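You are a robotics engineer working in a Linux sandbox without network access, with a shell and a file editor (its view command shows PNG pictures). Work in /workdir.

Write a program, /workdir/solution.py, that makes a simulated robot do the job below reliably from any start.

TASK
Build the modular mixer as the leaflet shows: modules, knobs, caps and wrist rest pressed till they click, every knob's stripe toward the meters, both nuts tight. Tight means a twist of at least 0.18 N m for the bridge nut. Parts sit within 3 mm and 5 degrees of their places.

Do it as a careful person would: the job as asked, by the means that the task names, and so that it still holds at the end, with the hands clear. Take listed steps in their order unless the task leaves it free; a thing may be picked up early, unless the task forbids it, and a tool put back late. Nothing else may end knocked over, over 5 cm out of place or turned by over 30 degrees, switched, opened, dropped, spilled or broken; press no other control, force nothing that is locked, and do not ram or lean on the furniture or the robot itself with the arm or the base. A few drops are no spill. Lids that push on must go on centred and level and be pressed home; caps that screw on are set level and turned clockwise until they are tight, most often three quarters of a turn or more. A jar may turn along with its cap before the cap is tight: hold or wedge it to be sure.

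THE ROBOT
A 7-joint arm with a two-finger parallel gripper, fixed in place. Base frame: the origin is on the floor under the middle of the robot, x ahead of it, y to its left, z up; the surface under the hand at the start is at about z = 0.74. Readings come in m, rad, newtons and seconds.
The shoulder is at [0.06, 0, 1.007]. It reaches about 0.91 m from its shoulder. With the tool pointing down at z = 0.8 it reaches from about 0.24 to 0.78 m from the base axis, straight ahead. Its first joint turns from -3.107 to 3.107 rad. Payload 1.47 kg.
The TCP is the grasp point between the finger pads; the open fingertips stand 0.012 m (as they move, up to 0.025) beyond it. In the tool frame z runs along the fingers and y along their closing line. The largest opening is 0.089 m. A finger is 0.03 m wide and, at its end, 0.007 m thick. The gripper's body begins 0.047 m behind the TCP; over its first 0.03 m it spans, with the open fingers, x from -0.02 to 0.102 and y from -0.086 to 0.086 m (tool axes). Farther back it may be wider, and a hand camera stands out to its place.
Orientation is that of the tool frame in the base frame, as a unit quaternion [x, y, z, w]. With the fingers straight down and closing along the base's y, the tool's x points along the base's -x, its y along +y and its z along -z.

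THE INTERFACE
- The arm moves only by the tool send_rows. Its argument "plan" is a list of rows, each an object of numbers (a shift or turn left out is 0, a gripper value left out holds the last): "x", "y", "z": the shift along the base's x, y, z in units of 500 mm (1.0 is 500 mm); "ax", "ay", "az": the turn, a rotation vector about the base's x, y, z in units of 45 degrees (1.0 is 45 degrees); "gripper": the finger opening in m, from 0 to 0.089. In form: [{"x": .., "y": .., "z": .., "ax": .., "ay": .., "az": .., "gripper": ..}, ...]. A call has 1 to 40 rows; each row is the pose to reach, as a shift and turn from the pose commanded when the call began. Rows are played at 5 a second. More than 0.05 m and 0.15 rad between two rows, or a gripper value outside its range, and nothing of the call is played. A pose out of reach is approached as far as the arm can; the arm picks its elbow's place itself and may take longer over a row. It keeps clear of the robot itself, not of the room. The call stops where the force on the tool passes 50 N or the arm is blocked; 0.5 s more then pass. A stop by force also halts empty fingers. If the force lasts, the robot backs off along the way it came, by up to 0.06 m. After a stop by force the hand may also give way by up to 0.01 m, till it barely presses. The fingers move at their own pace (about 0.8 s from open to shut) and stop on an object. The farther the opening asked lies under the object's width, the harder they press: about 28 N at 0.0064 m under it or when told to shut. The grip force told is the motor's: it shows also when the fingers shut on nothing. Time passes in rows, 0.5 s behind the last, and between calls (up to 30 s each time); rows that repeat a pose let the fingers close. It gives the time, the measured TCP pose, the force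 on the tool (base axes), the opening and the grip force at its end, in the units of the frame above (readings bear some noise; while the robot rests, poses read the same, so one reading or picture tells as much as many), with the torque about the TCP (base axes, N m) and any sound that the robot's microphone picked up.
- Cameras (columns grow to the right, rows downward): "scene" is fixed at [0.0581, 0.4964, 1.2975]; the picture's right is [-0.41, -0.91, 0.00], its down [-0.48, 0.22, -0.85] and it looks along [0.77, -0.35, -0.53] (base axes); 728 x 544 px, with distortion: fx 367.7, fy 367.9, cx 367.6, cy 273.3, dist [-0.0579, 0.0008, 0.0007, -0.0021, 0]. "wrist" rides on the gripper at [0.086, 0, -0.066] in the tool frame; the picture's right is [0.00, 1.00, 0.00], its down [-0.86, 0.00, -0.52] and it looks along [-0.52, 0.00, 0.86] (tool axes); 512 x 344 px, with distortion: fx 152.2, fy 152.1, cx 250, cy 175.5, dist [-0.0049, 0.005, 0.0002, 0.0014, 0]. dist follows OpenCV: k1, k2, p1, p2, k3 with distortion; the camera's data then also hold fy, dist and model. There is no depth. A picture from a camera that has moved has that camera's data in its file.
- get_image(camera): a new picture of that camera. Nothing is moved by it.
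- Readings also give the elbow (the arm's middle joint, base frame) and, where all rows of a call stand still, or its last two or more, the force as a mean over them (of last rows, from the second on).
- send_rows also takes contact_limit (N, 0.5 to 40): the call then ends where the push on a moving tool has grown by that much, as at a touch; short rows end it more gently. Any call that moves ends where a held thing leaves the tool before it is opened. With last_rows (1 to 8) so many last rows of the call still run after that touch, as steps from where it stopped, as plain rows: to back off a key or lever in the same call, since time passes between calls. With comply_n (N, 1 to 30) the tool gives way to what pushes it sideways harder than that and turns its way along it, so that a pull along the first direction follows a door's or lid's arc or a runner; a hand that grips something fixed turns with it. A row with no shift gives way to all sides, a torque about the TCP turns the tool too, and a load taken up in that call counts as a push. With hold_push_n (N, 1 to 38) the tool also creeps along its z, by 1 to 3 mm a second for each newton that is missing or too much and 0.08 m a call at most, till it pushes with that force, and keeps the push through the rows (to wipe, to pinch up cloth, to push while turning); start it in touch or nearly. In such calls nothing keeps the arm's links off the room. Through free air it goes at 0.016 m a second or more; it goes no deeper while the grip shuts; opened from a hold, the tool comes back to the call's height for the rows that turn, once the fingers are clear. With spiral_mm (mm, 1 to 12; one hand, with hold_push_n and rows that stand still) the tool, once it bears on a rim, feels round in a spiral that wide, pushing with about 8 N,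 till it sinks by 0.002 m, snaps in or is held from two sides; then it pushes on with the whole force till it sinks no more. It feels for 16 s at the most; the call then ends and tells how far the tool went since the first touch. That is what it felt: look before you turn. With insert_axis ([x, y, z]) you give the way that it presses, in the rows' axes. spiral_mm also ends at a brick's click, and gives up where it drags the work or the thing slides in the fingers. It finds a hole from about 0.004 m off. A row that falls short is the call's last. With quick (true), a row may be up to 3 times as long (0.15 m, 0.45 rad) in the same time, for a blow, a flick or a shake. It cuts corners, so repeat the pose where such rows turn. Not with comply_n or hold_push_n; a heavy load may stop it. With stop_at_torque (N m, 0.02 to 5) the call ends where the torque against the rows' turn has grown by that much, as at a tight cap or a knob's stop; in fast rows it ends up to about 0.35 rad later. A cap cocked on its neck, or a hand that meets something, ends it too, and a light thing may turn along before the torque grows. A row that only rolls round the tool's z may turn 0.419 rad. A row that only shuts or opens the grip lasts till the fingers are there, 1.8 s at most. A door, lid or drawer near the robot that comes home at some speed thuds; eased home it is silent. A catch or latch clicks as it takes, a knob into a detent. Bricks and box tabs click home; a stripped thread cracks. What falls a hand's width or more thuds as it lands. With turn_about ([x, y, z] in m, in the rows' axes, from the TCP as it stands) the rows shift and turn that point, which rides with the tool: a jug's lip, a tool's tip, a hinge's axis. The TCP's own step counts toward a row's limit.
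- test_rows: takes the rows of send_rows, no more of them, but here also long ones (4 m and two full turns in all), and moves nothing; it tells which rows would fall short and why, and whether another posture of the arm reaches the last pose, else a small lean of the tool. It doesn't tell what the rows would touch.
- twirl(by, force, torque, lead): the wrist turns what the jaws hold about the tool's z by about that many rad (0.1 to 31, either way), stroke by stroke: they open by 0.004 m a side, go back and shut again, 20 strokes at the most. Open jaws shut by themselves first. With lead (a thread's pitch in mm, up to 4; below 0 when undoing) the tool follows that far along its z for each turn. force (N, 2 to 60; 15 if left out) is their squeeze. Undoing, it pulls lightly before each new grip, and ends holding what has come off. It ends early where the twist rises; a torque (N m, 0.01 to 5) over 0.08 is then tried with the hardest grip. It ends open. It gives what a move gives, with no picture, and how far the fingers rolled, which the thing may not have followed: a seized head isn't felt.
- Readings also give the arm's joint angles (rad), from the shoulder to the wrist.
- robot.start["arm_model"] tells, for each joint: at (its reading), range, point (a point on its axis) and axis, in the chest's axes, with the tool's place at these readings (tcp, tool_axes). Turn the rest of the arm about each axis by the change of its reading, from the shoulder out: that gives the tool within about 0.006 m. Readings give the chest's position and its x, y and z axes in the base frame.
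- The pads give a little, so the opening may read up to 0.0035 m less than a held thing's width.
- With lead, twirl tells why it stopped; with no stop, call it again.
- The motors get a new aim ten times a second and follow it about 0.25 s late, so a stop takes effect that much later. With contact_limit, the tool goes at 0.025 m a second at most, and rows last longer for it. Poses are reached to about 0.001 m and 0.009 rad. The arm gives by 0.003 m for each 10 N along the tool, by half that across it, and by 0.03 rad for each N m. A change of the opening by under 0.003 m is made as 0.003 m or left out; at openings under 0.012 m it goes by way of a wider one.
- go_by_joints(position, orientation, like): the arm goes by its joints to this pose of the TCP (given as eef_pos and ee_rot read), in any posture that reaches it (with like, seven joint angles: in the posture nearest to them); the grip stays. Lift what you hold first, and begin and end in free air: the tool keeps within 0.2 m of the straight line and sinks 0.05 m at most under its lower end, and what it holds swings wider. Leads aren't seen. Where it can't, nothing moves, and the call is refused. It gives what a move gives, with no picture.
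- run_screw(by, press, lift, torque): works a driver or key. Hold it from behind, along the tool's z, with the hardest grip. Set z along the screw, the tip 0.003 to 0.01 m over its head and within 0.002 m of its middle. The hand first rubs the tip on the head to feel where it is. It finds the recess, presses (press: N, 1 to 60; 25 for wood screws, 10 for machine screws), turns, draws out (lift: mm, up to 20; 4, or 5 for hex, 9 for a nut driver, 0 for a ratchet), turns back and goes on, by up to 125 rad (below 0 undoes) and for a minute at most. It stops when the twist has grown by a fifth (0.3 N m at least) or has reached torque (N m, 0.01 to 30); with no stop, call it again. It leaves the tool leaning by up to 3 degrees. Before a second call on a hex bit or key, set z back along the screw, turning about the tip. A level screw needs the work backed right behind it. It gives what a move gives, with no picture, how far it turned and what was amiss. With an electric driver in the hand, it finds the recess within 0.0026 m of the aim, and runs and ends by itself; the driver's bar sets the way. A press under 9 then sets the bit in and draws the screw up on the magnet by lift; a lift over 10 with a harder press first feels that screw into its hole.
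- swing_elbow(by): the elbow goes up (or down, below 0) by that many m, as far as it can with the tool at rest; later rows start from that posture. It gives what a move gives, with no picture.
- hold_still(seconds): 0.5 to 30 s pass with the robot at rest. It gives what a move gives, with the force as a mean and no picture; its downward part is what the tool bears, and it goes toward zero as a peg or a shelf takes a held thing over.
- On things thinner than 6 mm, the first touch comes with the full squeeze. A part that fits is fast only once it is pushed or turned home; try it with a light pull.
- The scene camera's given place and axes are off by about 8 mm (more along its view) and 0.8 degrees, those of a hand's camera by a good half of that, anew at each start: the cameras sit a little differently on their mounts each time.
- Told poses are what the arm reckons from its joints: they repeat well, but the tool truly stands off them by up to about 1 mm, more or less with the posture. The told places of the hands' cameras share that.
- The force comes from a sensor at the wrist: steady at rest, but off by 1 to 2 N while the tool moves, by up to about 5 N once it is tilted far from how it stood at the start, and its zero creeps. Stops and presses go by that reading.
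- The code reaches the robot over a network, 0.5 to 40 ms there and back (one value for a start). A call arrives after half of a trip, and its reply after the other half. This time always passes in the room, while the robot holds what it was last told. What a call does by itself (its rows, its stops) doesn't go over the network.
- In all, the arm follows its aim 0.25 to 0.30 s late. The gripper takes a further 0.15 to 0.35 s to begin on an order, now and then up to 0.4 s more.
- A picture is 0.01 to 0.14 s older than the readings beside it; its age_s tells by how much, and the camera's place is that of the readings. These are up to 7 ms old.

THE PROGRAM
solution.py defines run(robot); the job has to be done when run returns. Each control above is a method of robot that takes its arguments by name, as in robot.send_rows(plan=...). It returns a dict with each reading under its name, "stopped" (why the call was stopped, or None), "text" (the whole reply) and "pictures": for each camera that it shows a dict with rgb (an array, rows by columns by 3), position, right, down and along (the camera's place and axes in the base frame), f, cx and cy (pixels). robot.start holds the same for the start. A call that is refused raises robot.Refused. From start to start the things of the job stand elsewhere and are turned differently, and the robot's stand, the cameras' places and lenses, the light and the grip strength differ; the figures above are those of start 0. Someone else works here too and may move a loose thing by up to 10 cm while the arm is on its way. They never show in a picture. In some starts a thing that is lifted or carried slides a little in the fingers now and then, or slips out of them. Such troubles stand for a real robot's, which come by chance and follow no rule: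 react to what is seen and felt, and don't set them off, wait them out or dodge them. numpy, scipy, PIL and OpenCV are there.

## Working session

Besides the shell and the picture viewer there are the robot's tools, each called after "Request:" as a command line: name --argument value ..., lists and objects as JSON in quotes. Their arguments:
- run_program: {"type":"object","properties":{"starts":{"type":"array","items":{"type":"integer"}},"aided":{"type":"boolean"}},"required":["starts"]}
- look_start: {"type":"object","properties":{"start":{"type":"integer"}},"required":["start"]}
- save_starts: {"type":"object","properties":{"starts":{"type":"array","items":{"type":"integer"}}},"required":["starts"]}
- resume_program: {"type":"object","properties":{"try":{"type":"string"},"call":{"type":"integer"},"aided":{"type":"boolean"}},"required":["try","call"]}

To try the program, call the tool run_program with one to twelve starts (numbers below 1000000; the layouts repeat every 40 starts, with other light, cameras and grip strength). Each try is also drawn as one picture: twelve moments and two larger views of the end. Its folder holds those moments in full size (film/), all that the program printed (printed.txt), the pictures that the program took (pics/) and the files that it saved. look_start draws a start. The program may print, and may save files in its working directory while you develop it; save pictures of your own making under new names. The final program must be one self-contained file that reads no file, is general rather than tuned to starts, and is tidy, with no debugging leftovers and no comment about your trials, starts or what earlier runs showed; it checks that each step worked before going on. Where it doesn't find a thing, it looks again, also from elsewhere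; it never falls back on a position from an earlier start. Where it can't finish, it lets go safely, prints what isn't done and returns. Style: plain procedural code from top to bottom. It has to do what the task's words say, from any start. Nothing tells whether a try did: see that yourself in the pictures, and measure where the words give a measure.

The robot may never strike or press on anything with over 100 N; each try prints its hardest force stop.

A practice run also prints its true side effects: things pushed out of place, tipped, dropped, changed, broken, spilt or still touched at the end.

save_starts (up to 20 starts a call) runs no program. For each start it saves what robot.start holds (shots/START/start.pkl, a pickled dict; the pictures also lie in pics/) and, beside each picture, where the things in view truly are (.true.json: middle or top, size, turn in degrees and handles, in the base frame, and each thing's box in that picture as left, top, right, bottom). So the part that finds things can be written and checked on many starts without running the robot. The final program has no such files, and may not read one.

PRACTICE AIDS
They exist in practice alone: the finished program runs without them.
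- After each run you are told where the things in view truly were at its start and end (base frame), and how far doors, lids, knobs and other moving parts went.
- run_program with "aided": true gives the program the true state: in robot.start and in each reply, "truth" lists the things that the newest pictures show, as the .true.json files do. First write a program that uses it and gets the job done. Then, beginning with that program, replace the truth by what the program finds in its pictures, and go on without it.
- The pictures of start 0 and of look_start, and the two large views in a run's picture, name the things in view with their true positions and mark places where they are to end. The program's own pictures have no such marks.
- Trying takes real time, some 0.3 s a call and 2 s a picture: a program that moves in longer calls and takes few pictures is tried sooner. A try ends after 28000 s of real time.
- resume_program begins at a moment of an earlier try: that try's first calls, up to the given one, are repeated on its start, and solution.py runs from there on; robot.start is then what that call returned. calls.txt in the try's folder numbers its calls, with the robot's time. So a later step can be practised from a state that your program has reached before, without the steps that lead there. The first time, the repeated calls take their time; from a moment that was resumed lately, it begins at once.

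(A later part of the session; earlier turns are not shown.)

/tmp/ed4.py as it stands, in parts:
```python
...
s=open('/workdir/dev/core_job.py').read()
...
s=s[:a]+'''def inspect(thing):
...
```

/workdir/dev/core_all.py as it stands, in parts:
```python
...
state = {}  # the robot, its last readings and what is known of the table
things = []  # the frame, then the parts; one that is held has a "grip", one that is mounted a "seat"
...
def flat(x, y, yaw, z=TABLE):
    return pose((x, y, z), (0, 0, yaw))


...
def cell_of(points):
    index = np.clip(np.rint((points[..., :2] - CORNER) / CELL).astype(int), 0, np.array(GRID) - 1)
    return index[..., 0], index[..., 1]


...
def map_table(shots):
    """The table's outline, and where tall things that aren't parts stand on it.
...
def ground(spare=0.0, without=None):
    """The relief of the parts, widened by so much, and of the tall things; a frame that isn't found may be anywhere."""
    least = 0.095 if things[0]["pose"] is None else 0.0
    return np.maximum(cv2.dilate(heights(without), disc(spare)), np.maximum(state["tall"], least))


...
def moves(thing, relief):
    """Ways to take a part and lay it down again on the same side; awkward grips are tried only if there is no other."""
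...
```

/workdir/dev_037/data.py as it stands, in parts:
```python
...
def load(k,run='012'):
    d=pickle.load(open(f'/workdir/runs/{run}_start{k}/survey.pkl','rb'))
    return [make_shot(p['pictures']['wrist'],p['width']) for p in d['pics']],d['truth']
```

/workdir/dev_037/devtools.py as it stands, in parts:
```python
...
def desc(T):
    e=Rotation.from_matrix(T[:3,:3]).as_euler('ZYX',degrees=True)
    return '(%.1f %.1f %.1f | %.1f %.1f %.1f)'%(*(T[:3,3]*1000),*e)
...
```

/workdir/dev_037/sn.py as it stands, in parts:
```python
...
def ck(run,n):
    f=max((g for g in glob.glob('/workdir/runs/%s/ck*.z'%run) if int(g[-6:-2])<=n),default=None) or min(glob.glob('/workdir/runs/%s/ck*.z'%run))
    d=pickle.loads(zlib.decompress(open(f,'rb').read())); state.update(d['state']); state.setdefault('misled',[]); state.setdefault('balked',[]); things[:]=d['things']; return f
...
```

```bash
cd /workdir; grep -n "pinch" dev/core_models.py; sed -n '/^def small_models\|^def knob_model\|^def build_models\|^MODELS/,+12p' dev/core_models.py | head -60
```

```text
137:def model(boxes, edges, cones=(), hides=None, marks=(), pinches=()):
139:    pinches: (centre, closing axis, width, how far the fingertips may pass the centre, from most to least; drawback)."""
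146:            "pinches": [(np.array(c) * MM, np.array(a, float), w * MM, np.array(d) * MM, k)
147:                        for c, a, w, d, k in pinches]}
179:                 pinches=[((0, -3, 55), (0, 1, 0), 8, (15, 12, 9, 7, 5, 3), 0),
187:def bar_pinches(width, height, depths):
200:    return model([body], edges, marks=dials, pinches=bar_pinches(36, 30, (3, 0, -3, -6)))
207:                 pinches=bar_pinches(30, 16.5, (4.5, 2, -1, -4)))
227:                 pinches=[((0, 0, 8), axis, w, (4, 2, 0, -2, -4), 0) for axis, w in zip(np.eye(3), (16, 24, 16))])
def knob_model():
    return model(round_boxes(9.3, 0, 18), ring(0, 0, 17.8, 8.1, 24) + ring(0, 0, 0, 9.5, 20, -1),
                 [(0, 0, 1, 9.5, 16, 8.7)], round_boxes(7.8, 0, 18), hole(0, 0, 0, -1, 6.5),
                 [((0, 0, 9), r, *((18, (5, 2, 0, -2, -4), 0) if i % 2 else (18.7, (5, 2, 0, -2, -4), 0.45)))
                  for i, r in enumerate(circle(16)[:8])] + [((0, 0, 9), UP, 18, (5, 2, -1), 0.5)])


def cap_model():
    body = (-8, 8, -12, 12, 0, 16)
    return model([body], box_edges(body, 2, 1.5) + outline(-6, 6, -1, 1, 16, 2),
                 hides=[(-7.5, 7.5, -11.5, 11.5, 0, 16)],
                 marks=mark([(x, 0, 16) for x in (-5, -3, -1, 1, 3, 5)], (0, 4, 0), UP)
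                 + mark([(0, y, 0) for y in (-2.5, -1.5, -0.5, 0.5, 1.5, 2.5)], (4.5, 0, 0), -UP),
MODELS = {"frame": frame_model(), "module": module_model(), "bridge": bridge_model(), "rest": rest_model(),
          "knob": knob_model(), "cap": cap_model(), "nut": nut_model()}
SMALL = ("knob", "cap", "nut")

# The sides that each kind can lie on, upright first, as its own direction that then points down.
SIDES = [(0, 0, -1), (0, 0, 1), (0, 1, 0), (0, -1, 0), (1, 0, 0), (-1, 0, 0)]
RESTS_ON = {"module": [SIDES[0], (0.999, 0, -0.044), (-0.999, 0, -0.044)], "bridge": SIDES[:4], "rest": SIDES[:4],
            "knob": SIDES[:3], "cap": SIDES[:3] + SIDES[4:5], "nut": SIDES[:3] + [(0, 0.758, -0.652)]}

# Where the leaflet puts each part, in the frame's axes: x to the right, y toward the meters.
SEATS = ([("module", name, local(x, -2, 7.7)) for name, x in BAYS.items()]
         + [("knob", colour, local(x, y, 46.2)) for colour, y in (("red", 60), ("blue", 26)) for x in BAYS.values()]
         + [("cap", "white", local(x, -60, 45)) for x in BAYS.values()]
```

```bash
cd /workdir; export OMP_NUM_THREADS=1; grep -n "^def hand_boxes" -A22 dev/core_*.py | grep -v core_all | cut -d- -f2- | head -30; cat > dev/v2.py <<'E'
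exec(open('/workdir/dev/sn.py').read())
run='034_start274'; ck(run,0); d=pickle.load(open('/tmp/map_%s.pkl'%run,'rb'))
table_outline=lambda s:d['top']; top_view=lambda s,h:(np.float32(d['tint']),d['seen'],np.float32(d['least'])); map_table(None)
for u in things[1:]: u['pose']=None
t=things[5]; state['balked']=[]
print(desc(things[0]['pose']), 'tall along y=-0.056:',[(round(x,2),round(float(state['tall'][cell_of(np.array([x,-0.056]))]),3)) for x in np.arange(0.75,0.86,0.02)])
for kind in ('knob','cap','nut'):
  t=next(t for t in things if t['kind']==kind)
  for y in (-0.056,0.05,-0.2):
    row=''
    for x in np.arange(0.72,0.79,0.01):
        ok=0
        for yaw in (0.1,0.5,1.0):
            t['pose']=flat(x,y,yaw); ok+=bool(moves(t,ground()))
        row+=' %.2f:%d'%(x,ok)
    print(kind,y,row,flush=True); t['pose']=None
E
timeout 550 python3 dev/v2.py
```

```text
-
dev/core_models.py:322:def hand_boxes(width):
323-    """The fingers and the gripper's body as boxes in the tool frame."""
324-    tip, w = fingertip(width), width / 2
325-    boxes = [(-0.04, 0.04, -0.056, 0.056, -0.16, -0.047)]
326-    for a, b, z0, z1 in ((0, 0.007, -0.018, 0), (0, 0.012, -0.043, -0.018), (0, 0.022, -0.055, -0.043),
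327-                         (0, 0.047, -0.09, -0.055)):
328-        boxes += [(-0.015, 0.015, y0, y1, tip + z0, tip + z1) for y0, y1 in ((w + a, w + b), (-w - b, -w - a))]
329-    return np.array(boxes)
330-
(585.5 -6.3 740.0 | -87.1 0.0 0.0) tall along y=-0.056: [(np.float64(0.75), 0.0), (np.float64(0.77), 0.0), (np.float64(0.79), 0.025), (np.float64(0.81), 0.063), (np.float64(0.83), 0.101), (np.float64(0.85), 0.139)]
knob -0.056  0.72:0 0.73:0 0.74:3 0.75:3 0.76:3 0.77:0 0.78:0 0.79:0
knob 0.05  0.72:0 0.73:1 0.74:3 0.75:3 0.76:3 0.77:3 0.78:0 0.79:0
knob -0.2  0.72:3 0.73:3 0.74:3 0.75:3 0.76:3 0.77:3 0.78:0 0.79:0
cap -0.056  0.72:0 0.73:0 0.74:2 0.75:3 0.76:2 0.77:0 0.78:0 0.79:0
cap 0.05  0.72:0 0.73:1 0.74:3 0.75:3 0.76:3 0.77:1 0.78:0 0.79:0
cap -0.2  0.72:3 0.73:3 0.74:3 0.75:3 0.76:3 0.77:1 0.78:0 0.79:0
nut -0.056  0.72:0 0.73:0 0.74:2 0.75:3 0.76:3 0.77:0 0.78:0 0.79:0
nut 0.05  0.72:0 0.73:1 0.74:3 0.75:3 0.76:3 0.77:3 0.78:0 0.79:0
nut -0.2  0.72:3 0.73:3 0.74:3 0.75:3 0.76:3 0.77:3 0.78:0 0.79:0
```

```bash
cd /workdir; rm -rf dev_038; cp -r dev dev_038
```

```text
(no output)
```

Request:
run_program --starts '[316,317,318,319,320,321,322,323,324,325,326,327]'

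```text
start 316: the program ran to its end; ended at 1359 s after 492 calls; force stops 0; side effects: none; picture: runs/038_start316/film.png
truly, at the start (base frame, m): mixer frame middle [0.607, 0.009, 0.783], turned -93.0 degrees; meter bridge middle [0.663, -0.285, 0.755], turned -87.0 degrees; microphone module middle [0.661, 0.435, 0.761], turned 5.0 degrees; guitar module middle [0.58, 0.184, 0.768], turned -88.0 degrees; line module middle [0.482, 0.413, 0.761], turned 83.0 degrees; master module middle [0.605, 0.26, 0.768], turned -90.0 degrees; push-on knob middle [0.553, -0.2, 0.749], turned 70.0 degrees; push-on knob middle [0.516, -0.337, 0.749], turned -76.0 degrees; push-on knob middle [0.424, -0.173, 0.749], turned 164.0 degrees; push-on knob middle [0.731, -0.164, 0.749], turned -125.0 degrees; push-on knob middle [0.419, -0.212, 0.749], turned -17.0 degrees; push-on knob middle [0.498, -0.463, 0.749], turned 140.0 degrees; push-on knob middle [0.465, -0.237, 0.749], turned -21.0 degrees; push-on knob middle [0.473, -0.405, 0.749], turned -60.0 degrees; fader cap middle [0.569, -0.314, 0.748], turned 127.0 degrees; fader cap middle [0.553, -0.453, 0.748], turned -106.0 degrees
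truly, at the end (base frame, m): mixer frame middle [0.607, 0.009, 0.783], turned -93.0 degrees; meter bridge middle [0.71, 0.003, 0.8], turned -93.0 degrees; microphone module middle [0.609, 0.076, 0.776], turned -94.0 degrees; guitar module middle [0.606, 0.032, 0.776], turned -94.0 degrees; line module middle [0.603, -0.012, 0.776], turned -94.0 degrees; master module middle [0.601, -0.056, 0.776], turned -94.0 degrees; push-on knob middle [0.67, 0.072, 0.795], turned -93.0 degrees; push-on knob middle [0.665, -0.016, 0.795], turned -93.0 degrees; push-on knob middle [0.668, 0.028, 0.795], turned -94.0 degrees; push-on knob middle [0.663, -0.06, 0.795], turned -93.0 degrees; push-on knob middle [0.631, -0.014, 0.795], turned -94.0 degrees; push-on knob middle [0.636, 0.074, 0.795], turned -93.0 degrees; push-on knob middle [0.629, -0.058, 0.795], turned -93.0 degrees; push-on knob middle [0.634, 0.03, 0.795], turned -93.0 degrees; fader cap middle [0.543, -0.053, 0.793], turned 86.0 degrees; fader cap middle [0.548, 0.035, 0.793], turned -93.0 degrees
The mixer is built.
calls 492 lost miss

start 317: the program ran to its end; ended at 1418 s after 529 calls; force stops 0; side effects: none; picture: runs/038_start317/film.png
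truly, at the start (base frame, m): mixer frame middle [0.511, 0.087, 0.783], turned -174.0 degrees; meter bridge middle [0.681, -0.133, 0.755], turned 93.0 degrees; microphone module middle [0.636, 0.432, 0.768], turned -91.0 degrees; guitar module middle [0.587, 0.269, 0.768], turned -87.0 degrees; line module middle [0.662, 0.542, 0.761], turned -102.0 degrees; master module middle [0.586, 0.355, 0.768], turned -89.0 degrees; push-on knob middle [0.378, -0.082, 0.749], turned 116.0 degrees; push-on knob middle [0.525, -0.422, 0.749], turned -158.0 degrees; push-on knob middle [0.454, -0.237, 0.749], turned 180.0 degrees; push-on knob middle [0.47, -0.182, 0.749], turned -29.0 degrees; push-on knob middle [0.72, 0.011, 0.749], turned 92.0 degrees; push-on knob middle [0.682, 0.085, 0.749], turned 116.0 degrees; push-on knob middle [0.553, -0.214, 0.749], turned -160.0 degrees; push-on knob middle [0.399, -0.137, 0.749], turned -165.0 degrees; fader cap middle [0.615, -0.103, 0.748], turned -142.0 degrees; fader cap middle [0.654, -0.351, 0.748], turned -70.0 degrees
truly, at the end (base frame, m): mixer frame middle [0.511, 0.087, 0.783], turned -174.0 degrees; meter bridge middle [0.523, -0.015, 0.8], turned -174.0 degrees; microphone module middle [0.577, 0.097, 0.776], turned -174.0 degrees; guitar module middle [0.533, 0.092, 0.776], turned -174.0 degrees; line module middle [0.489, 0.088, 0.776], turned -174.0 degrees; master module middle [0.445, 0.083, 0.776], turned -174.0 degrees; push-on knob middle [0.452, 0.021, 0.795], turned -174.0 degrees; push-on knob middle [0.583, 0.035, 0.795], turned -174.0 degrees; push-on knob middle [0.539, 0.031, 0.795], turned -174.0 degrees; push-on knob middle [0.495, 0.026, 0.795], turned -173.0 degrees; push-on knob middle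 [0.536, 0.064, 0.795], turned -174.0 degrees; push-on knob middle [0.58, 0.069, 0.795], turned -174.0 degrees; push-on knob middle [0.448, 0.055, 0.795], turned -174.0 degrees; push-on knob middle [0.492, 0.06, 0.795], turned -173.0 degrees; fader cap middle [0.57, 0.155, 0.793], turned -174.0 degrees; fader cap middle [0.483, 0.145, 0.793], turned 6.0 degrees
The mixer is built.
calls 529 lost mod39 mod132 miss

start 318: the program ran to its end; ended at 1371 s after 493 calls; force stops 0; side effects: none; picture: runs/038_start318/film.png
truly, at the start (base frame, m): mixer frame middle [0.582, -0.047, 0.783], turned -89.0 degrees; meter bridge middle [0.65, -0.342, 0.755], turned 69.0 degrees; microphone module middle [0.592, 0.318, 0.768], turned -77.0 degrees; guitar module middle [0.62, 0.128, 0.768], turned -94.0 degrees; line module middle [0.497, 0.47, 0.761], turned 120.0 degrees; master module middle [0.598, 0.216, 0.768], turned -93.0 degrees; push-on knob middle [0.461, -0.214, 0.749], turned -78.0 degrees; push-on knob middle [0.552, -0.272, 0.749], turned 79.0 degrees; push-on knob middle [0.426, -0.121, 0.749], turned -122.0 degrees; push-on knob middle [0.408, -0.019, 0.749], turned -166.0 degrees; push-on knob middle [0.527, -0.411, 0.749], turned 170.0 degrees; push-on knob middle [0.675, -0.519, 0.749], turned -138.0 degrees; push-on knob middle [0.615, -0.579, 0.749], turned 75.0 degrees; push-on knob middle [0.501, -0.537, 0.749], turned -134.0 degrees; fader cap middle [0.493, -0.283, 0.748], turned -146.0 degrees; fader cap middle [0.472, -0.423, 0.748], turned 143.0 degrees
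truly, at the end (base frame, m): mixer frame middle [0.582, -0.047, 0.783], turned -89.0 degrees; meter bridge middle [0.685, -0.046, 0.8], turned -89.0 degrees; microphone module middle [0.579, 0.019, 0.776], turned -90.0 degrees; guitar module middle [0.579, -0.025, 0.776], turned -89.0 degrees; line module middle [0.58, -0.069, 0.776], turned -90.0 degrees; master module middle [0.58, -0.113, 0.776], turned -89.0 degrees; push-on knob middle [0.642, -0.112, 0.795], turned -90.0 degrees; push-on knob middle [0.642, -0.069, 0.795], turned -89.0 degrees; push-on knob middle [0.641, 0.019, 0.795], turned -89.0 degrees; push-on knob middle [0.641, -0.024, 0.795], turned -89.0 degrees; push-on knob middle [0.607, 0.019, 0.795], turned -89.0 degrees; push-on knob middle [0.607, -0.025, 0.795], turned -89.0 degrees; push-on knob middle [0.608, -0.113, 0.795], turned -88.0 degrees; push-on knob middle [0.608, -0.069, 0.795], turned -89.0 degrees; fader cap middle [0.521, 0.019, 0.793], turned -90.0 degrees; fader cap middle [0.521, -0.026, 0.793], turned -89.0 degrees
The mixer is built.
calls 493 lost miss

start 319: the program ran to its end; ended at 1408 s after 523 calls; force stops 0; side effects: none; picture: runs/038_start319/film.png
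truly, at the start (base frame, m): mixer frame middle [0.592, 0.067, 0.783], turned -91.0 degrees; meter bridge middle [0.655, -0.294, 0.755], turned -88.0 degrees; microphone module middle [0.64, 0.3, 0.761], turned -88.0 degrees; guitar module middle [0.605, 0.235, 0.768], turned -90.0 degrees; line module middle [0.562, 0.41, 0.761], turned 112.0 degrees; master module middle [0.531, 0.593, 0.761], turned -103.0 degrees; push-on knob middle [0.47, -0.255, 0.749], turned -14.0 degrees; push-on knob middle [0.802, -0.27, 0.749], turned 52.0 degrees; push-on knob middle [0.434, -0.179, 0.749], turned 169.0 degrees; push-on knob middle [0.652, -0.101, 0.749], turned -82.0 degrees; push-on knob middle [0.598, -0.089, 0.749], turned 92.0 degrees; push-on knob middle [0.435, -0.319, 0.749], turned -27.0 degrees; push-on knob middle [0.518, -0.227, 0.749], turned 98.0 degrees; push-on knob middle [0.607, -0.149, 0.749], turned 166.0 degrees; fader cap middle [0.426, -0.095, 0.748], turned 82.0 degrees; fader cap middle [0.479, -0.353, 0.748], turned 137.0 degrees
truly, at the end (base frame, m): mixer frame middle [0.592, 0.067, 0.783], turned -91.0 degrees; meter bridge middle [0.696, 0.064, 0.8], turned -91.0 degrees; microphone module middle [0.591, 0.133, 0.776], turned -91.0 degrees; guitar module middle [0.59, 0.089, 0.776], turned -92.0 degrees; line module middle [0.589, 0.045, 0.776], turned -92.0 degrees; master module middle [0.588, 0.001, 0.776], turned -91.0 degrees; push-on knob middle [0.651, 0.043, 0.795], turned -91.0 degrees; push-on knob middle [0.652, 0.087, 0.795], turned -92.0 degrees; push-on knob middle [0.653, 0.131, 0.795], turned -91.0 degrees; push-on knob middle [0.65, -0.001, 0.795], turned -91.0 degrees; push-on knob middle [0.619, 0.132, 0.795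], turned -91.0 degrees; push-on knob middle [0.616, 0.0, 0.795], turned -91.0 degrees; push-on knob middle [0.617, 0.044, 0.795], turned -91.0 degrees; push-on knob middle [0.618, 0.088, 0.795], turned -91.0 degrees; fader cap middle [0.531, 0.046, 0.793], turned 88.0 degrees; fader cap middle [0.532, 0.09, 0.793], turned -92.0 degrees
The mixer is built.
calls 523 lost mod65 miss

start 320: the program ran to its end; ended at 1400 s after 501 calls; force stops 0; side effects: none; picture: runs/038_start320/film.png
truly, at the start (base frame, m): mixer frame middle [0.57, 0.153, 0.783], turned -174.0 degrees; meter bridge middle [0.852, -0.179, 0.755], turned -172.0 degrees; microphone module middle [0.657, 0.479, 0.768], turned -85.0 degrees; guitar module middle [0.663, 0.341, 0.768], turned -96.0 degrees; line module middle [0.601, 0.579, 0.768], turned -95.0 degrees; master module middle [0.655, 0.41, 0.768], turned -90.0 degrees; push-on knob middle [0.816, -0.068, 0.749], turned -1.0 degrees; push-on knob middle [0.596, -0.329, 0.749], turned -43.0 degrees; push-on knob middle [0.754, -0.103, 0.749], turned -80.0 degrees; push-on knob middle [0.607, -0.171, 0.749], turned 56.0 degrees; push-on knob middle [0.651, -0.147, 0.749], turned -114.0 degrees; push-on knob middle [0.539, -0.266, 0.749], turned 93.0 degrees; push-on knob middle [0.626, -0.033, 0.749], turned 113.0 degrees; push-on knob middle [0.541, -0.045, 0.749], turned -104.0 degrees; fader cap middle [0.511, -0.091, 0.748], turned 123.0 degrees; fader cap middle [0.561, -0.22, 0.748], turned -50.0 degrees
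truly, at the end (base frame, m): mixer frame middle [0.57, 0.153, 0.783], turned -174.0 degrees; meter bridge middle [0.581, 0.051, 0.8], turned -174.0 degrees; microphone module middle [0.635, 0.162, 0.776], turned -174.0 degrees; guitar module middle [0.592, 0.158, 0.776], turned -174.0 degrees; line module middle [0.548, 0.153, 0.776], turned -174.0 degrees; master module middle [0.504, 0.149, 0.776], turned -174.0 degrees; push-on knob middle [0.51, 0.087, 0.795], turned -174.0 degrees; push-on knob middle [0.554, 0.092, 0.795], turned -174.0 degrees; push-on knob middle [0.642, 0.101, 0.795], turned -174.0 degrees; push-on knob middle [0.598, 0.096, 0.795], turned -175.0 degrees; push-on knob middle [0.551, 0.126, 0.795], turned -175.0 degrees; push-on knob middle [0.507, 0.121, 0.795], turned -174.0 degrees; push-on knob middle [0.638, 0.134, 0.795], turned -174.0 degrees; push-on knob middle [0.594, 0.13, 0.795], turned -174.0 degrees; fader cap middle [0.498, 0.207, 0.793], turned -174.0 degrees; fader cap middle [0.542, 0.211, 0.793], turned 5.0 degrees
The mixer is built.
calls 501 lost miss

start 321: the program ran to its end; ended at 1285 s after 479 calls; force stops 0; side effects: none; picture: runs/038_start321/film.png
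truly, at the start (base frame, m): mixer frame middle [0.478, 0.05, 0.783], turned -90.0 degrees; meter bridge middle [0.568, -0.239, 0.755], turned -86.0 degrees; microphone module middle [0.505, 0.385, 0.768], turned -90.0 degrees; guitar module middle [0.531, 0.211, 0.768], turned -91.0 degrees; line module middle [0.593, 0.485, 0.761], turned -103.0 degrees; master module middle [0.493, 0.308, 0.768], turned -92.0 degrees; push-on knob middle [0.645, 0.132, 0.749], turned 177.0 degrees; push-on knob middle [0.395, -0.142, 0.749], turned -131.0 degrees; push-on knob middle [0.49, -0.408, 0.749], turned 140.0 degrees; push-on knob middle [0.64, 0.044, 0.749], turned -86.0 degrees; push-on knob middle [0.514, -0.333, 0.749], turned -78.0 degrees; push-on knob middle [0.322, -0.359, 0.749], turned 86.0 degrees; push-on knob middle [0.463, -0.115, 0.749], turned -146.0 degrees; push-on knob middle [0.314, 0.065, 0.749], turned -176.0 degrees; fader cap middle [0.402, -0.255, 0.748], turned 166.0 degrees; fader cap middle [0.309, -0.259, 0.748], turned 143.0 degrees
truly, at the end (base frame, m): mixer frame middle [0.478, 0.05, 0.783], turned -90.0 degrees; meter bridge middle [0.581, 0.05, 0.8], turned -90.0 degrees; microphone module middle [0.475, 0.116, 0.776], turned -90.0 degrees; guitar module middle [0.475, 0.072, 0.776], turned -90.0 degrees; line module middle [0.475, 0.028, 0.776], turned -90.0 degrees; master module middle [0.475, -0.016, 0.776], turned -90.0 degrees; push-on knob middle [0.537, -0.016, 0.795], turned -90.0 degrees; push-on knob middle [0.537, 0.072, 0.795], turned -89.0 degrees; push-on knob middle [0.537, 0.028, 0.795], turned -91.0 degrees; push-on knob middle [0.537, 0.116, 0.795], turned -90.0 degrees; push-on knob middle [0.503, -0.016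, 0.795], turned -92.0 degrees; push-on knob middle [0.503, 0.028, 0.795], turned -90.0 degrees; push-on knob middle [0.503, 0.072, 0.795], turned -89.0 degrees; push-on knob middle [0.503, 0.116, 0.795], turned -89.0 degrees; fader cap middle [0.417, 0.116, 0.793], turned -89.0 degrees; fader cap middle [0.417, 0.028, 0.793], turned -90.0 degrees
The mixer is built.
calls 479 lost miss

start 322: the program ran to its end; ended at 1371 s after 502 calls; force stops 0; side effects: none; picture: runs/038_start322/film.png
truly, at the start (base frame, m): mixer frame middle [0.633, 0.045, 0.783], turned -84.0 degrees; meter bridge middle [0.618, -0.423, 0.755], turned 177.0 degrees; microphone module middle [0.622, 0.37, 0.768], turned -89.0 degrees; guitar module middle [0.753, 0.23, 0.768], turned -99.0 degrees; line module middle [0.677, 0.515, 0.761], turned -54.0 degrees; master module middle [0.655, 0.31, 0.768], turned -90.0 degrees; push-on knob middle [0.565, -0.162, 0.749], turned 3.0 degrees; push-on knob middle [0.65, -0.16, 0.749], turned 154.0 degrees; push-on knob middle [0.431, 0.011, 0.749], turned -54.0 degrees; push-on knob middle [0.456, -0.373, 0.749], turned 52.0 degrees; push-on knob middle [0.705, -0.329, 0.749], turned 55.0 degrees; push-on knob middle [0.542, -0.245, 0.749], turned 142.0 degrees; push-on knob middle [0.604, -0.204, 0.749], turned 84.0 degrees; push-on knob middle [0.703, -0.141, 0.749], turned 29.0 degrees; fader cap middle [0.642, -0.282, 0.748], turned 49.0 degrees; fader cap middle [0.445, -0.284, 0.748], turned 7.0 degrees
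truly, at the end (base frame, m): mixer frame middle [0.634, 0.045, 0.783], turned -84.0 degrees; meter bridge middle [0.736, 0.055, 0.8], turned -84.0 degrees; microphone module middle [0.625, 0.111, 0.776], turned -84.0 degrees; guitar module middle [0.629, 0.067, 0.776], turned -85.0 degrees; line module middle [0.633, 0.023, 0.776], turned -85.0 degrees; master module middle [0.637, -0.021, 0.776], turned -84.0 degrees; push-on knob middle [0.691, 0.073, 0.795], turned -84.0 degrees; push-on knob middle [0.686, 0.117, 0.795], turned -85.0 degrees; push-on knob middle [0.699, -0.015, 0.795], turned -85.0 degrees; push-on knob middle [0.695, 0.029, 0.795], turned -84.0 degrees; push-on knob middle [0.665, -0.018, 0.795], turned -85.0 degrees; push-on knob middle [0.661, 0.026, 0.795], turned -84.0 degrees; push-on knob middle [0.657, 0.069, 0.795], turned -85.0 degrees; push-on knob middle [0.653, 0.113, 0.795], turned -84.0 degrees; fader cap middle [0.571, 0.061, 0.793], turned 96.0 degrees; fader cap middle [0.575, 0.017, 0.793], turned 96.0 degrees
The mixer is built.
calls 502 lost mod50 miss

start 323: the program ran to its end; ended at 4625 s after 996 calls; force stops 8, the hardest at 74 N; side effects: mk carton was pushed out of place; picture: runs/038_start323/film.png
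truly, at the start (base frame, m): mixer frame middle [0.507, -0.057, 0.783], turned -167.0 degrees; meter bridge middle [0.57, -0.33, 0.755], turned -88.0 degrees; microphone module middle [0.51, 0.284, 0.768], turned -81.0 degrees; guitar module middle [0.522, 0.141, 0.768], turned -96.0 degrees; line module middle [0.567, 0.416, 0.761], turned 100.0 degrees; master module middle [0.505, 0.21, 0.768], turned -90.0 degrees; push-on knob middle [0.314, -0.152, 0.749], turned -155.0 degrees; push-on knob middle [0.321, -0.495, 0.749], turned 31.0 degrees; push-on knob middle [0.362, -0.262, 0.749], turned 86.0 degrees; push-on knob middle [0.373, -0.408, 0.749], turned 53.0 degrees; push-on knob middle [0.303, 0.049, 0.749], turned 113.0 degrees; push-on knob middle [0.63, -0.301, 0.749], turned 37.0 degrees; push-on knob middle [0.296, -0.427, 0.749], turned 60.0 degrees; push-on knob middle [0.517, -0.439, 0.749], turned 121.0 degrees; fader cap middle [0.538, -0.507, 0.748], turned 113.0 degrees; fader cap middle [0.569, -0.462, 0.748], turned 91.0 degrees
truly, at the end (base frame, m): mixer frame middle [0.498, -0.058, 0.783], turned -165.0 degrees; meter bridge middle [0.57, -0.33, 0.755], turned -88.0 degrees; microphone module middle [0.561, -0.039, 0.776], turned -165.0 degrees; guitar module middle [0.519, -0.05, 0.776], turned -165.0 degrees; line module middle [0.537, 0.401, 0.761], turned 52.0 degrees; master module middle [0.459, 0.343, 0.761], turned 169.0 degrees; push-on knob middle [0.314, -0.152, 0.749], turned -155.0 degrees; push-on knob middle [0.321, -0.495, 0.749], turned 31.0 degrees; push-on knob middle [0.362, -0.262, 0.749], turned 86.0 degrees; push-on knob middle [0.373, -0.408, 0.749], turned 53.0 degrees; push-on knob middle [0.303, 0.049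, 0.749], turned 113.0 degrees; push-on knob middle [0.63, -0.301, 0.749], turned 37.0 degrees; push-on knob middle [0.296, -0.427, 0.749], turned 60.0 degrees; push-on knob middle [0.517, -0.439, 0.749], turned 121.0 degrees; fader cap middle [0.538, -0.507, 0.748], turned 113.0 degrees; fader cap middle [0.569, -0.462, 0.748], turned 91.0 degrees
solution.py:2074: UserWarning: Gimbal lock detected. Setting third angle to zero since it is not possible to uniquely determine all angles.
  if after: after(r, x, *a, **k)
solution.py:2072: UserWarning: Gimbal lock detected. Setting third angle to zero since it is not possible to uniquely determine all angles.
  x = before(*a, **k) if before else None
Stopped: a module can't be found or mounted
Not in place: module, module, red knob, red knob, red knob, red knob, blue knob, blue knob, blue knob, blue knob, white cap, white cap, white cap, white cap, bridge, rest, gold nut, gold nut
calls 996 lost bri103 cap103 cap103 kno103 bri125 miss

start 324: the program ran to its end; ended at 1378 s after 507 calls; force stops 0; side effects: none; picture: runs/038_start324/film.png
truly, at the start (base frame, m): mixer frame middle [0.542, 0.113, 0.783], turned -88.0 degrees; meter bridge middle [0.672, -0.237, 0.755], turned -95.0 degrees; microphone module middle [0.618, 0.432, 0.768], turned -93.0 degrees; guitar module middle [0.567, 0.286, 0.768], turned -85.0 degrees; line module middle [0.504, 0.569, 0.761], turned 70.0 degrees; master module middle [0.577, 0.36, 0.768], turned -94.0 degrees; push-on knob middle [0.55, -0.07, 0.749], turned 46.0 degrees; push-on knob middle [0.616, -0.068, 0.749], turned 48.0 degrees; push-on knob middle [0.602, -0.359, 0.749], turned 77.0 degrees; push-on knob middle [0.529, -0.407, 0.749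], turned -96.0 degrees; push-on knob middle [0.382, 0.142, 0.749], turned 20.0 degrees; push-on knob middle [0.559, -0.242, 0.749], turned 117.0 degrees; push-on knob middle [0.429, -0.245, 0.749], turned 69.0 degrees; push-on knob middle [0.374, 0.015, 0.749], turned 180.0 degrees; fader cap middle [0.559, -0.16, 0.748], turned 57.0 degrees; fader cap middle [0.498, -0.153, 0.748], turned -152.0 degrees
truly, at the end (base frame, m): mixer frame middle [0.542, 0.113, 0.783], turned -88.0 degrees; meter bridge middle [0.646, 0.117, 0.8], turned -88.0 degrees; microphone module middle [0.537, 0.179, 0.776], turned -87.0 degrees; guitar module middle [0.539, 0.135, 0.776], turned -88.0 degrees; line module middle [0.541, 0.091, 0.776], turned -88.0 degrees; master module middle [0.543, 0.047, 0.776], turned -88.0 degrees; push-on knob middle [0.605, 0.049, 0.795], turned -87.0 degrees; push-on knob middle [0.603, 0.093, 0.795], turned -88.0 degrees; push-on knob middle [0.599, 0.181, 0.795], turned -88.0 degrees; push-on knob middle [0.601, 0.137, 0.795], turned -88.0 degrees; push-on knob middle [0.571, 0.048, 0.795], turned -88.0 degrees; push-on knob middle [0.567, 0.136, 0.795], turned -88.0 degrees; push-on knob middle [0.569, 0.092, 0.795], turned -87.0 degrees; push-on knob middle [0.565, 0.18, 0.795], turned -88.0 degrees; fader cap middle [0.481, 0.132, 0.793], turned 92.0 degrees; fader cap middle [0.479, 0.176, 0.793], turned -88.0 degrees
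The mixer is built.
calls 507 lost nut424 nut447 miss

start 325: the program ran to its end; ended at 1306 s after 490 calls; force stops 0; side effects: none; picture: runs/038_start325/film.png
truly, at the start (base frame, m): mixer frame middle [0.478, 0.0, 0.783], turned -90.0 degrees; meter bridge middle [0.43, -0.346, 0.755], turned -87.0 degrees; microphone module middle [0.595, 0.339, 0.761], turned 92.0 degrees; guitar module middle [0.54, 0.179, 0.768], turned -100.0 degrees; line module middle [0.585, 0.446, 0.761], turned 98.0 degrees; master module middle [0.505, 0.26, 0.768], turned -90.0 degrees; push-on knob middle [0.493, -0.439, 0.749], turned -117.0 degrees; push-on knob middle [0.357, -0.185, 0.749], turned 108.0 degrees; push-on knob middle [0.369, -0.373, 0.749], turned -161.0 degrees; push-on knob middle [0.577, -0.481, 0.749], turned 70.0 degrees; push-on knob middle [0.302, -0.316, 0.749], turned -25.0 degrees; push-on knob middle [0.557, -0.175, 0.749], turned 12.0 degrees; push-on knob middle [0.314, -0.057, 0.749], turned -123.0 degrees; push-on knob middle [0.491, -0.281, 0.749], turned 160.0 degrees; fader cap middle [0.409, -0.56, 0.748], turned 151.0 degrees; fader cap middle [0.323, -0.25, 0.748], turned -12.0 degrees
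truly, at the end (base frame, m): mixer frame middle [0.478, 0.0, 0.783], turned -90.0 degrees; meter bridge middle [0.58, -0.001, 0.8], turned -90.0 degrees; microphone module middle [0.475, 0.066, 0.776], turned -90.0 degrees; guitar module middle [0.475, 0.022, 0.776], turned -90.0 degrees; line module middle [0.475, -0.022, 0.776], turned -90.0 degrees; master module middle [0.475, -0.066, 0.776], turned -90.0 degrees; push-on knob middle [0.537, -0.022, 0.795], turned -90.0 degrees; push-on knob middle [0.537, 0.066, 0.795], turned -90.0 degrees; push-on knob middle [0.537, 0.022, 0.795], turned -90.0 degrees; push-on knob middle [0.537, -0.066, 0.795], turned -89.0 degrees; push-on knob middle [0.503, -0.066, 0.795], turned -91.0 degrees; push-on knob middle [0.503, 0.022, 0.795], turned -90.0 degrees; push-on knob middle [0.503, 0.066, 0.795], turned -90.0 degrees; push-on knob middle [0.503, -0.022, 0.795], turned -89.0 degrees; fader cap middle [0.417, 0.022, 0.793], turned -90.0 degrees; fader cap middle [0.417, 0.066, 0.793], turned 90.0 degrees
The mixer is built.
calls 490 lost miss

start 326: the program ran to its end; ended at 1345 s after 480 calls; force stops 0; side effects: none; picture: runs/038_start326/film.png
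truly, at the start (base frame, m): mixer frame middle [0.478, 0.0, 0.783], turned -90.0 degrees; meter bridge middle [0.653, -0.315, 0.755], turned -177.0 degrees; microphone module middle [0.565, 0.341, 0.768], turned -95.0 degrees; guitar module middle [0.472, 0.183, 0.761], turned -98.0 degrees; line module middle [0.511, 0.452, 0.761], turned -101.0 degrees; master module middle [0.505, 0.26, 0.768], turned -90.0 degrees; push-on knob middle [0.479, -0.229, 0.749], turned 91.0 degrees; push-on knob middle [0.451, -0.356, 0.749], turned -68.0 degrees; push-on knob middle [0.67, -0.097, 0.749], turned -10.0 degrees; push-on knob middle [0.641, -0.035, 0.749], turned -89.0 degrees; push-on knob middle [0.359, -0.486, 0.749], turned -151.0 degrees; push-on knob middle [0.29, -0.245, 0.749], turned 137.0 degrees; push-on knob middle [0.429, -0.542, 0.749], turned 90.0 degrees; push-on knob middle [0.42, -0.221, 0.749], turned -121.0 degrees; fader cap middle [0.625, -0.23, 0.748], turned -44.0 degrees; fader cap middle [0.334, -0.189, 0.748], turned -47.0 degrees
truly, at the end (base frame, m): mixer frame middle [0.478, 0.0, 0.783], turned -90.0 degrees; meter bridge middle [0.581, 0.0, 0.8], turned -90.0 degrees; microphone module middle [0.475, 0.066, 0.776], turned -90.0 degrees; guitar module middle [0.475, 0.022, 0.776], turned -90.0 degrees; line module middle [0.475, -0.022, 0.776], turned -90.0 degrees; master module middle [0.475, -0.066, 0.776], turned -90.0 degrees; push-on knob middle [0.537, 0.066, 0.795], turned -90.0 degrees; push-on knob middle [0.537, -0.022, 0.795], turned -89.0 degrees; push-on knob middle [0.537, 0.022, 0.795], turned -90.0 degrees; push-on knob middle [0.537, -0.066, 0.795], turned -90.0 degrees; push-on knob middle [0.503, 0.022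, 0.795], turned -89.0 degrees; push-on knob middle [0.503, 0.066, 0.795], turned -89.0 degrees; push-on knob middle [0.503, -0.066, 0.795], turned -90.0 degrees; push-on knob middle [0.503, -0.022, 0.795], turned -91.0 degrees; fader cap middle [0.417, 0.022, 0.793], turned -90.0 degrees; fader cap middle [0.417, -0.022, 0.793], turned -90.0 degrees
The mixer is built.
calls 480 lost mod33 miss

start 327: the program ran to its end; ended at 1314 s after 470 calls; force stops 0; side effects: none; picture: runs/038_start327/film.png
truly, at the start (base frame, m): mixer frame middle [0.548, -0.044, 0.783], turned -101.0 degrees; meter bridge middle [0.56, -0.331, 0.755], turned 10.0 degrees; microphone module middle [0.527, 0.359, 0.768], turned -73.0 degrees; guitar module middle [0.592, 0.189, 0.768], turned -93.0 degrees; line module middle [0.66, 0.496, 0.761], turned 96.0 degrees; master module middle [0.565, 0.264, 0.768], turned -85.0 degrees; push-on knob middle [0.397, -0.364, 0.749], turned -163.0 degrees; push-on knob middle [0.369, -0.163, 0.749], turned 4.0 degrees; push-on knob middle [0.376, -0.486, 0.749], turned -163.0 degrees; push-on knob middle [0.349, -0.048, 0.749], turned 121.0 degrees; push-on knob middle [0.352, -0.347, 0.749], turned -137.0 degrees; push-on knob middle [0.553, -0.504, 0.749], turned 108.0 degrees; push-on knob middle [0.394, -0.32, 0.749], turned -179.0 degrees; push-on knob middle [0.446, -0.221, 0.749], turned -28.0 degrees; fader cap middle [0.381, -0.223, 0.748], turned -81.0 degrees; fader cap middle [0.7, -0.305, 0.748], turned -4.0 degrees
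truly, at the end (base frame, m): mixer frame middle [0.548, -0.044, 0.783], turned -101.0 degrees; meter bridge middle [0.649, -0.064, 0.8], turned -101.0 degrees; microphone module middle [0.558, 0.022, 0.776], turned -101.0 degrees; guitar module middle [0.55, -0.022, 0.776], turned -101.0 degrees; line module middle [0.542, -0.065, 0.776], turned -101.0 degrees; master module middle [0.533, -0.108, 0.776], turned -101.0 degrees; push-on knob middle [0.611, -0.033, 0.795], turned -101.0 degrees; push-on knob middle [0.594, -0.12, 0.795], turned -101.0 degrees; push-on knob middle [0.602, -0.076, 0.795], turned -102.0 degrees; push-on knob middle [0.619, 0.01, 0.795], turned -101.0 degrees; push-on knob middle [0.569, -0.07, 0.795], turned -102.0 degrees; push-on knob middle [0.586, 0.016, 0.795], turned -102.0 degrees; push-on knob middle [0.577, -0.027, 0.795], turned -100.0 degrees; push-on knob middle [0.561, -0.113, 0.795], turned -100.0 degrees; fader cap middle [0.493, -0.011, 0.793], turned -100.0 degrees; fader cap middle [0.501, 0.033, 0.793], turned 80.0 degrees
The mixer is built.
calls 470 lost kno184 miss
```

```bash
cd /workdir; python3 dev/odd.py 038 | head -120; ls runs/038_start323 | head -30
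```

```text
316 492 Sbri@381
317 529 stop@38[ the held thing left t] Lmod@39(still_h) lined@41 stop@131[ the held thing left t] Lmod@132(still_h)
318 493 Scap@392
319 523 Lmod@64(confirm) Skno@213
320 501 Skno@213 Sres@441
321 479
322 502 Lmod@49(confirm)
323 996 stop@48[: the force on the too] stop@51[ the force on the tool] stop@69[ the force on the tool] stop@72[ the force on the tool] Lbri@102(notice) Lcap@102(notice) Lcap@102(notice) Lkno@102(notice) Lbri@124(notice) stop@144[: the arm was blocked ] stop@167[ the force on the tool] stop@170[ the force on the tool] Lbri@196(notice) Lmod@196(notice) Lbri@215(notice) Lbri@284(notice) Lcap@284(notice) Lcap@284(notice) Lres@284(notice) Lcap@284(notice) Lcap@370(notice) F21@395 stop@397[ the force on the tool] F37@400 Lcap@402(confirm) reach@532 reach@533 reach@547 reach@550 Lcap@560(notice) Lmod@560(notice) Lmod@579(notice) stop@595[: the force on the too] reach@620 reach@621 F38@641 Lmod@665(notice) Lmod@701(confirm) module1:t5 F18@728 Lmod@732(notice) module1:t7 Lmod@773(confirm) module4:t9 Lmod@800(still_h) module1:t9 module4:t11 Lmod@866(still_h) module1:t10 Lmod@910(confirm) module4:t13 Lmod@926(confirm) module4:t15 Lmod@946(confirm) module4:t17 Lmod@966(confirm) module4:t19 F11@993 Lmod@993(still_h) TRACE
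324 507 Skno@252 Scap@309 stop@423[ the held thing left t] Lnut@424(still_h) lined@426 stop@446[: the held thing left ] Lnut@447(still_h) lined@449
325 490 Scap@326
326 480 Lmod@32(confirm) Scap@354 Scap@373 Sbri@392
327 470 Lkno@183(confirm) Scap@315
calls.txt
ck0053.z
ck0125.z
ck0216.z
ck0302.z
ck0403.z
ck0489.z
ck0580.z
ck0632.z
ck0644.z
ck0664.z
ck0666.z
ck0678.z
ck0696.z
ck0702.z
ck0714.z
ck0731.z
ck0733.z
ck0745.z
ck0768.z
ck0774.z
ck0786.z
ck0802.z
ck0836.z
ck0854.z
ck0868.z
ck0903.z
ck0911.z
ck0919.z
ck0927.z
```

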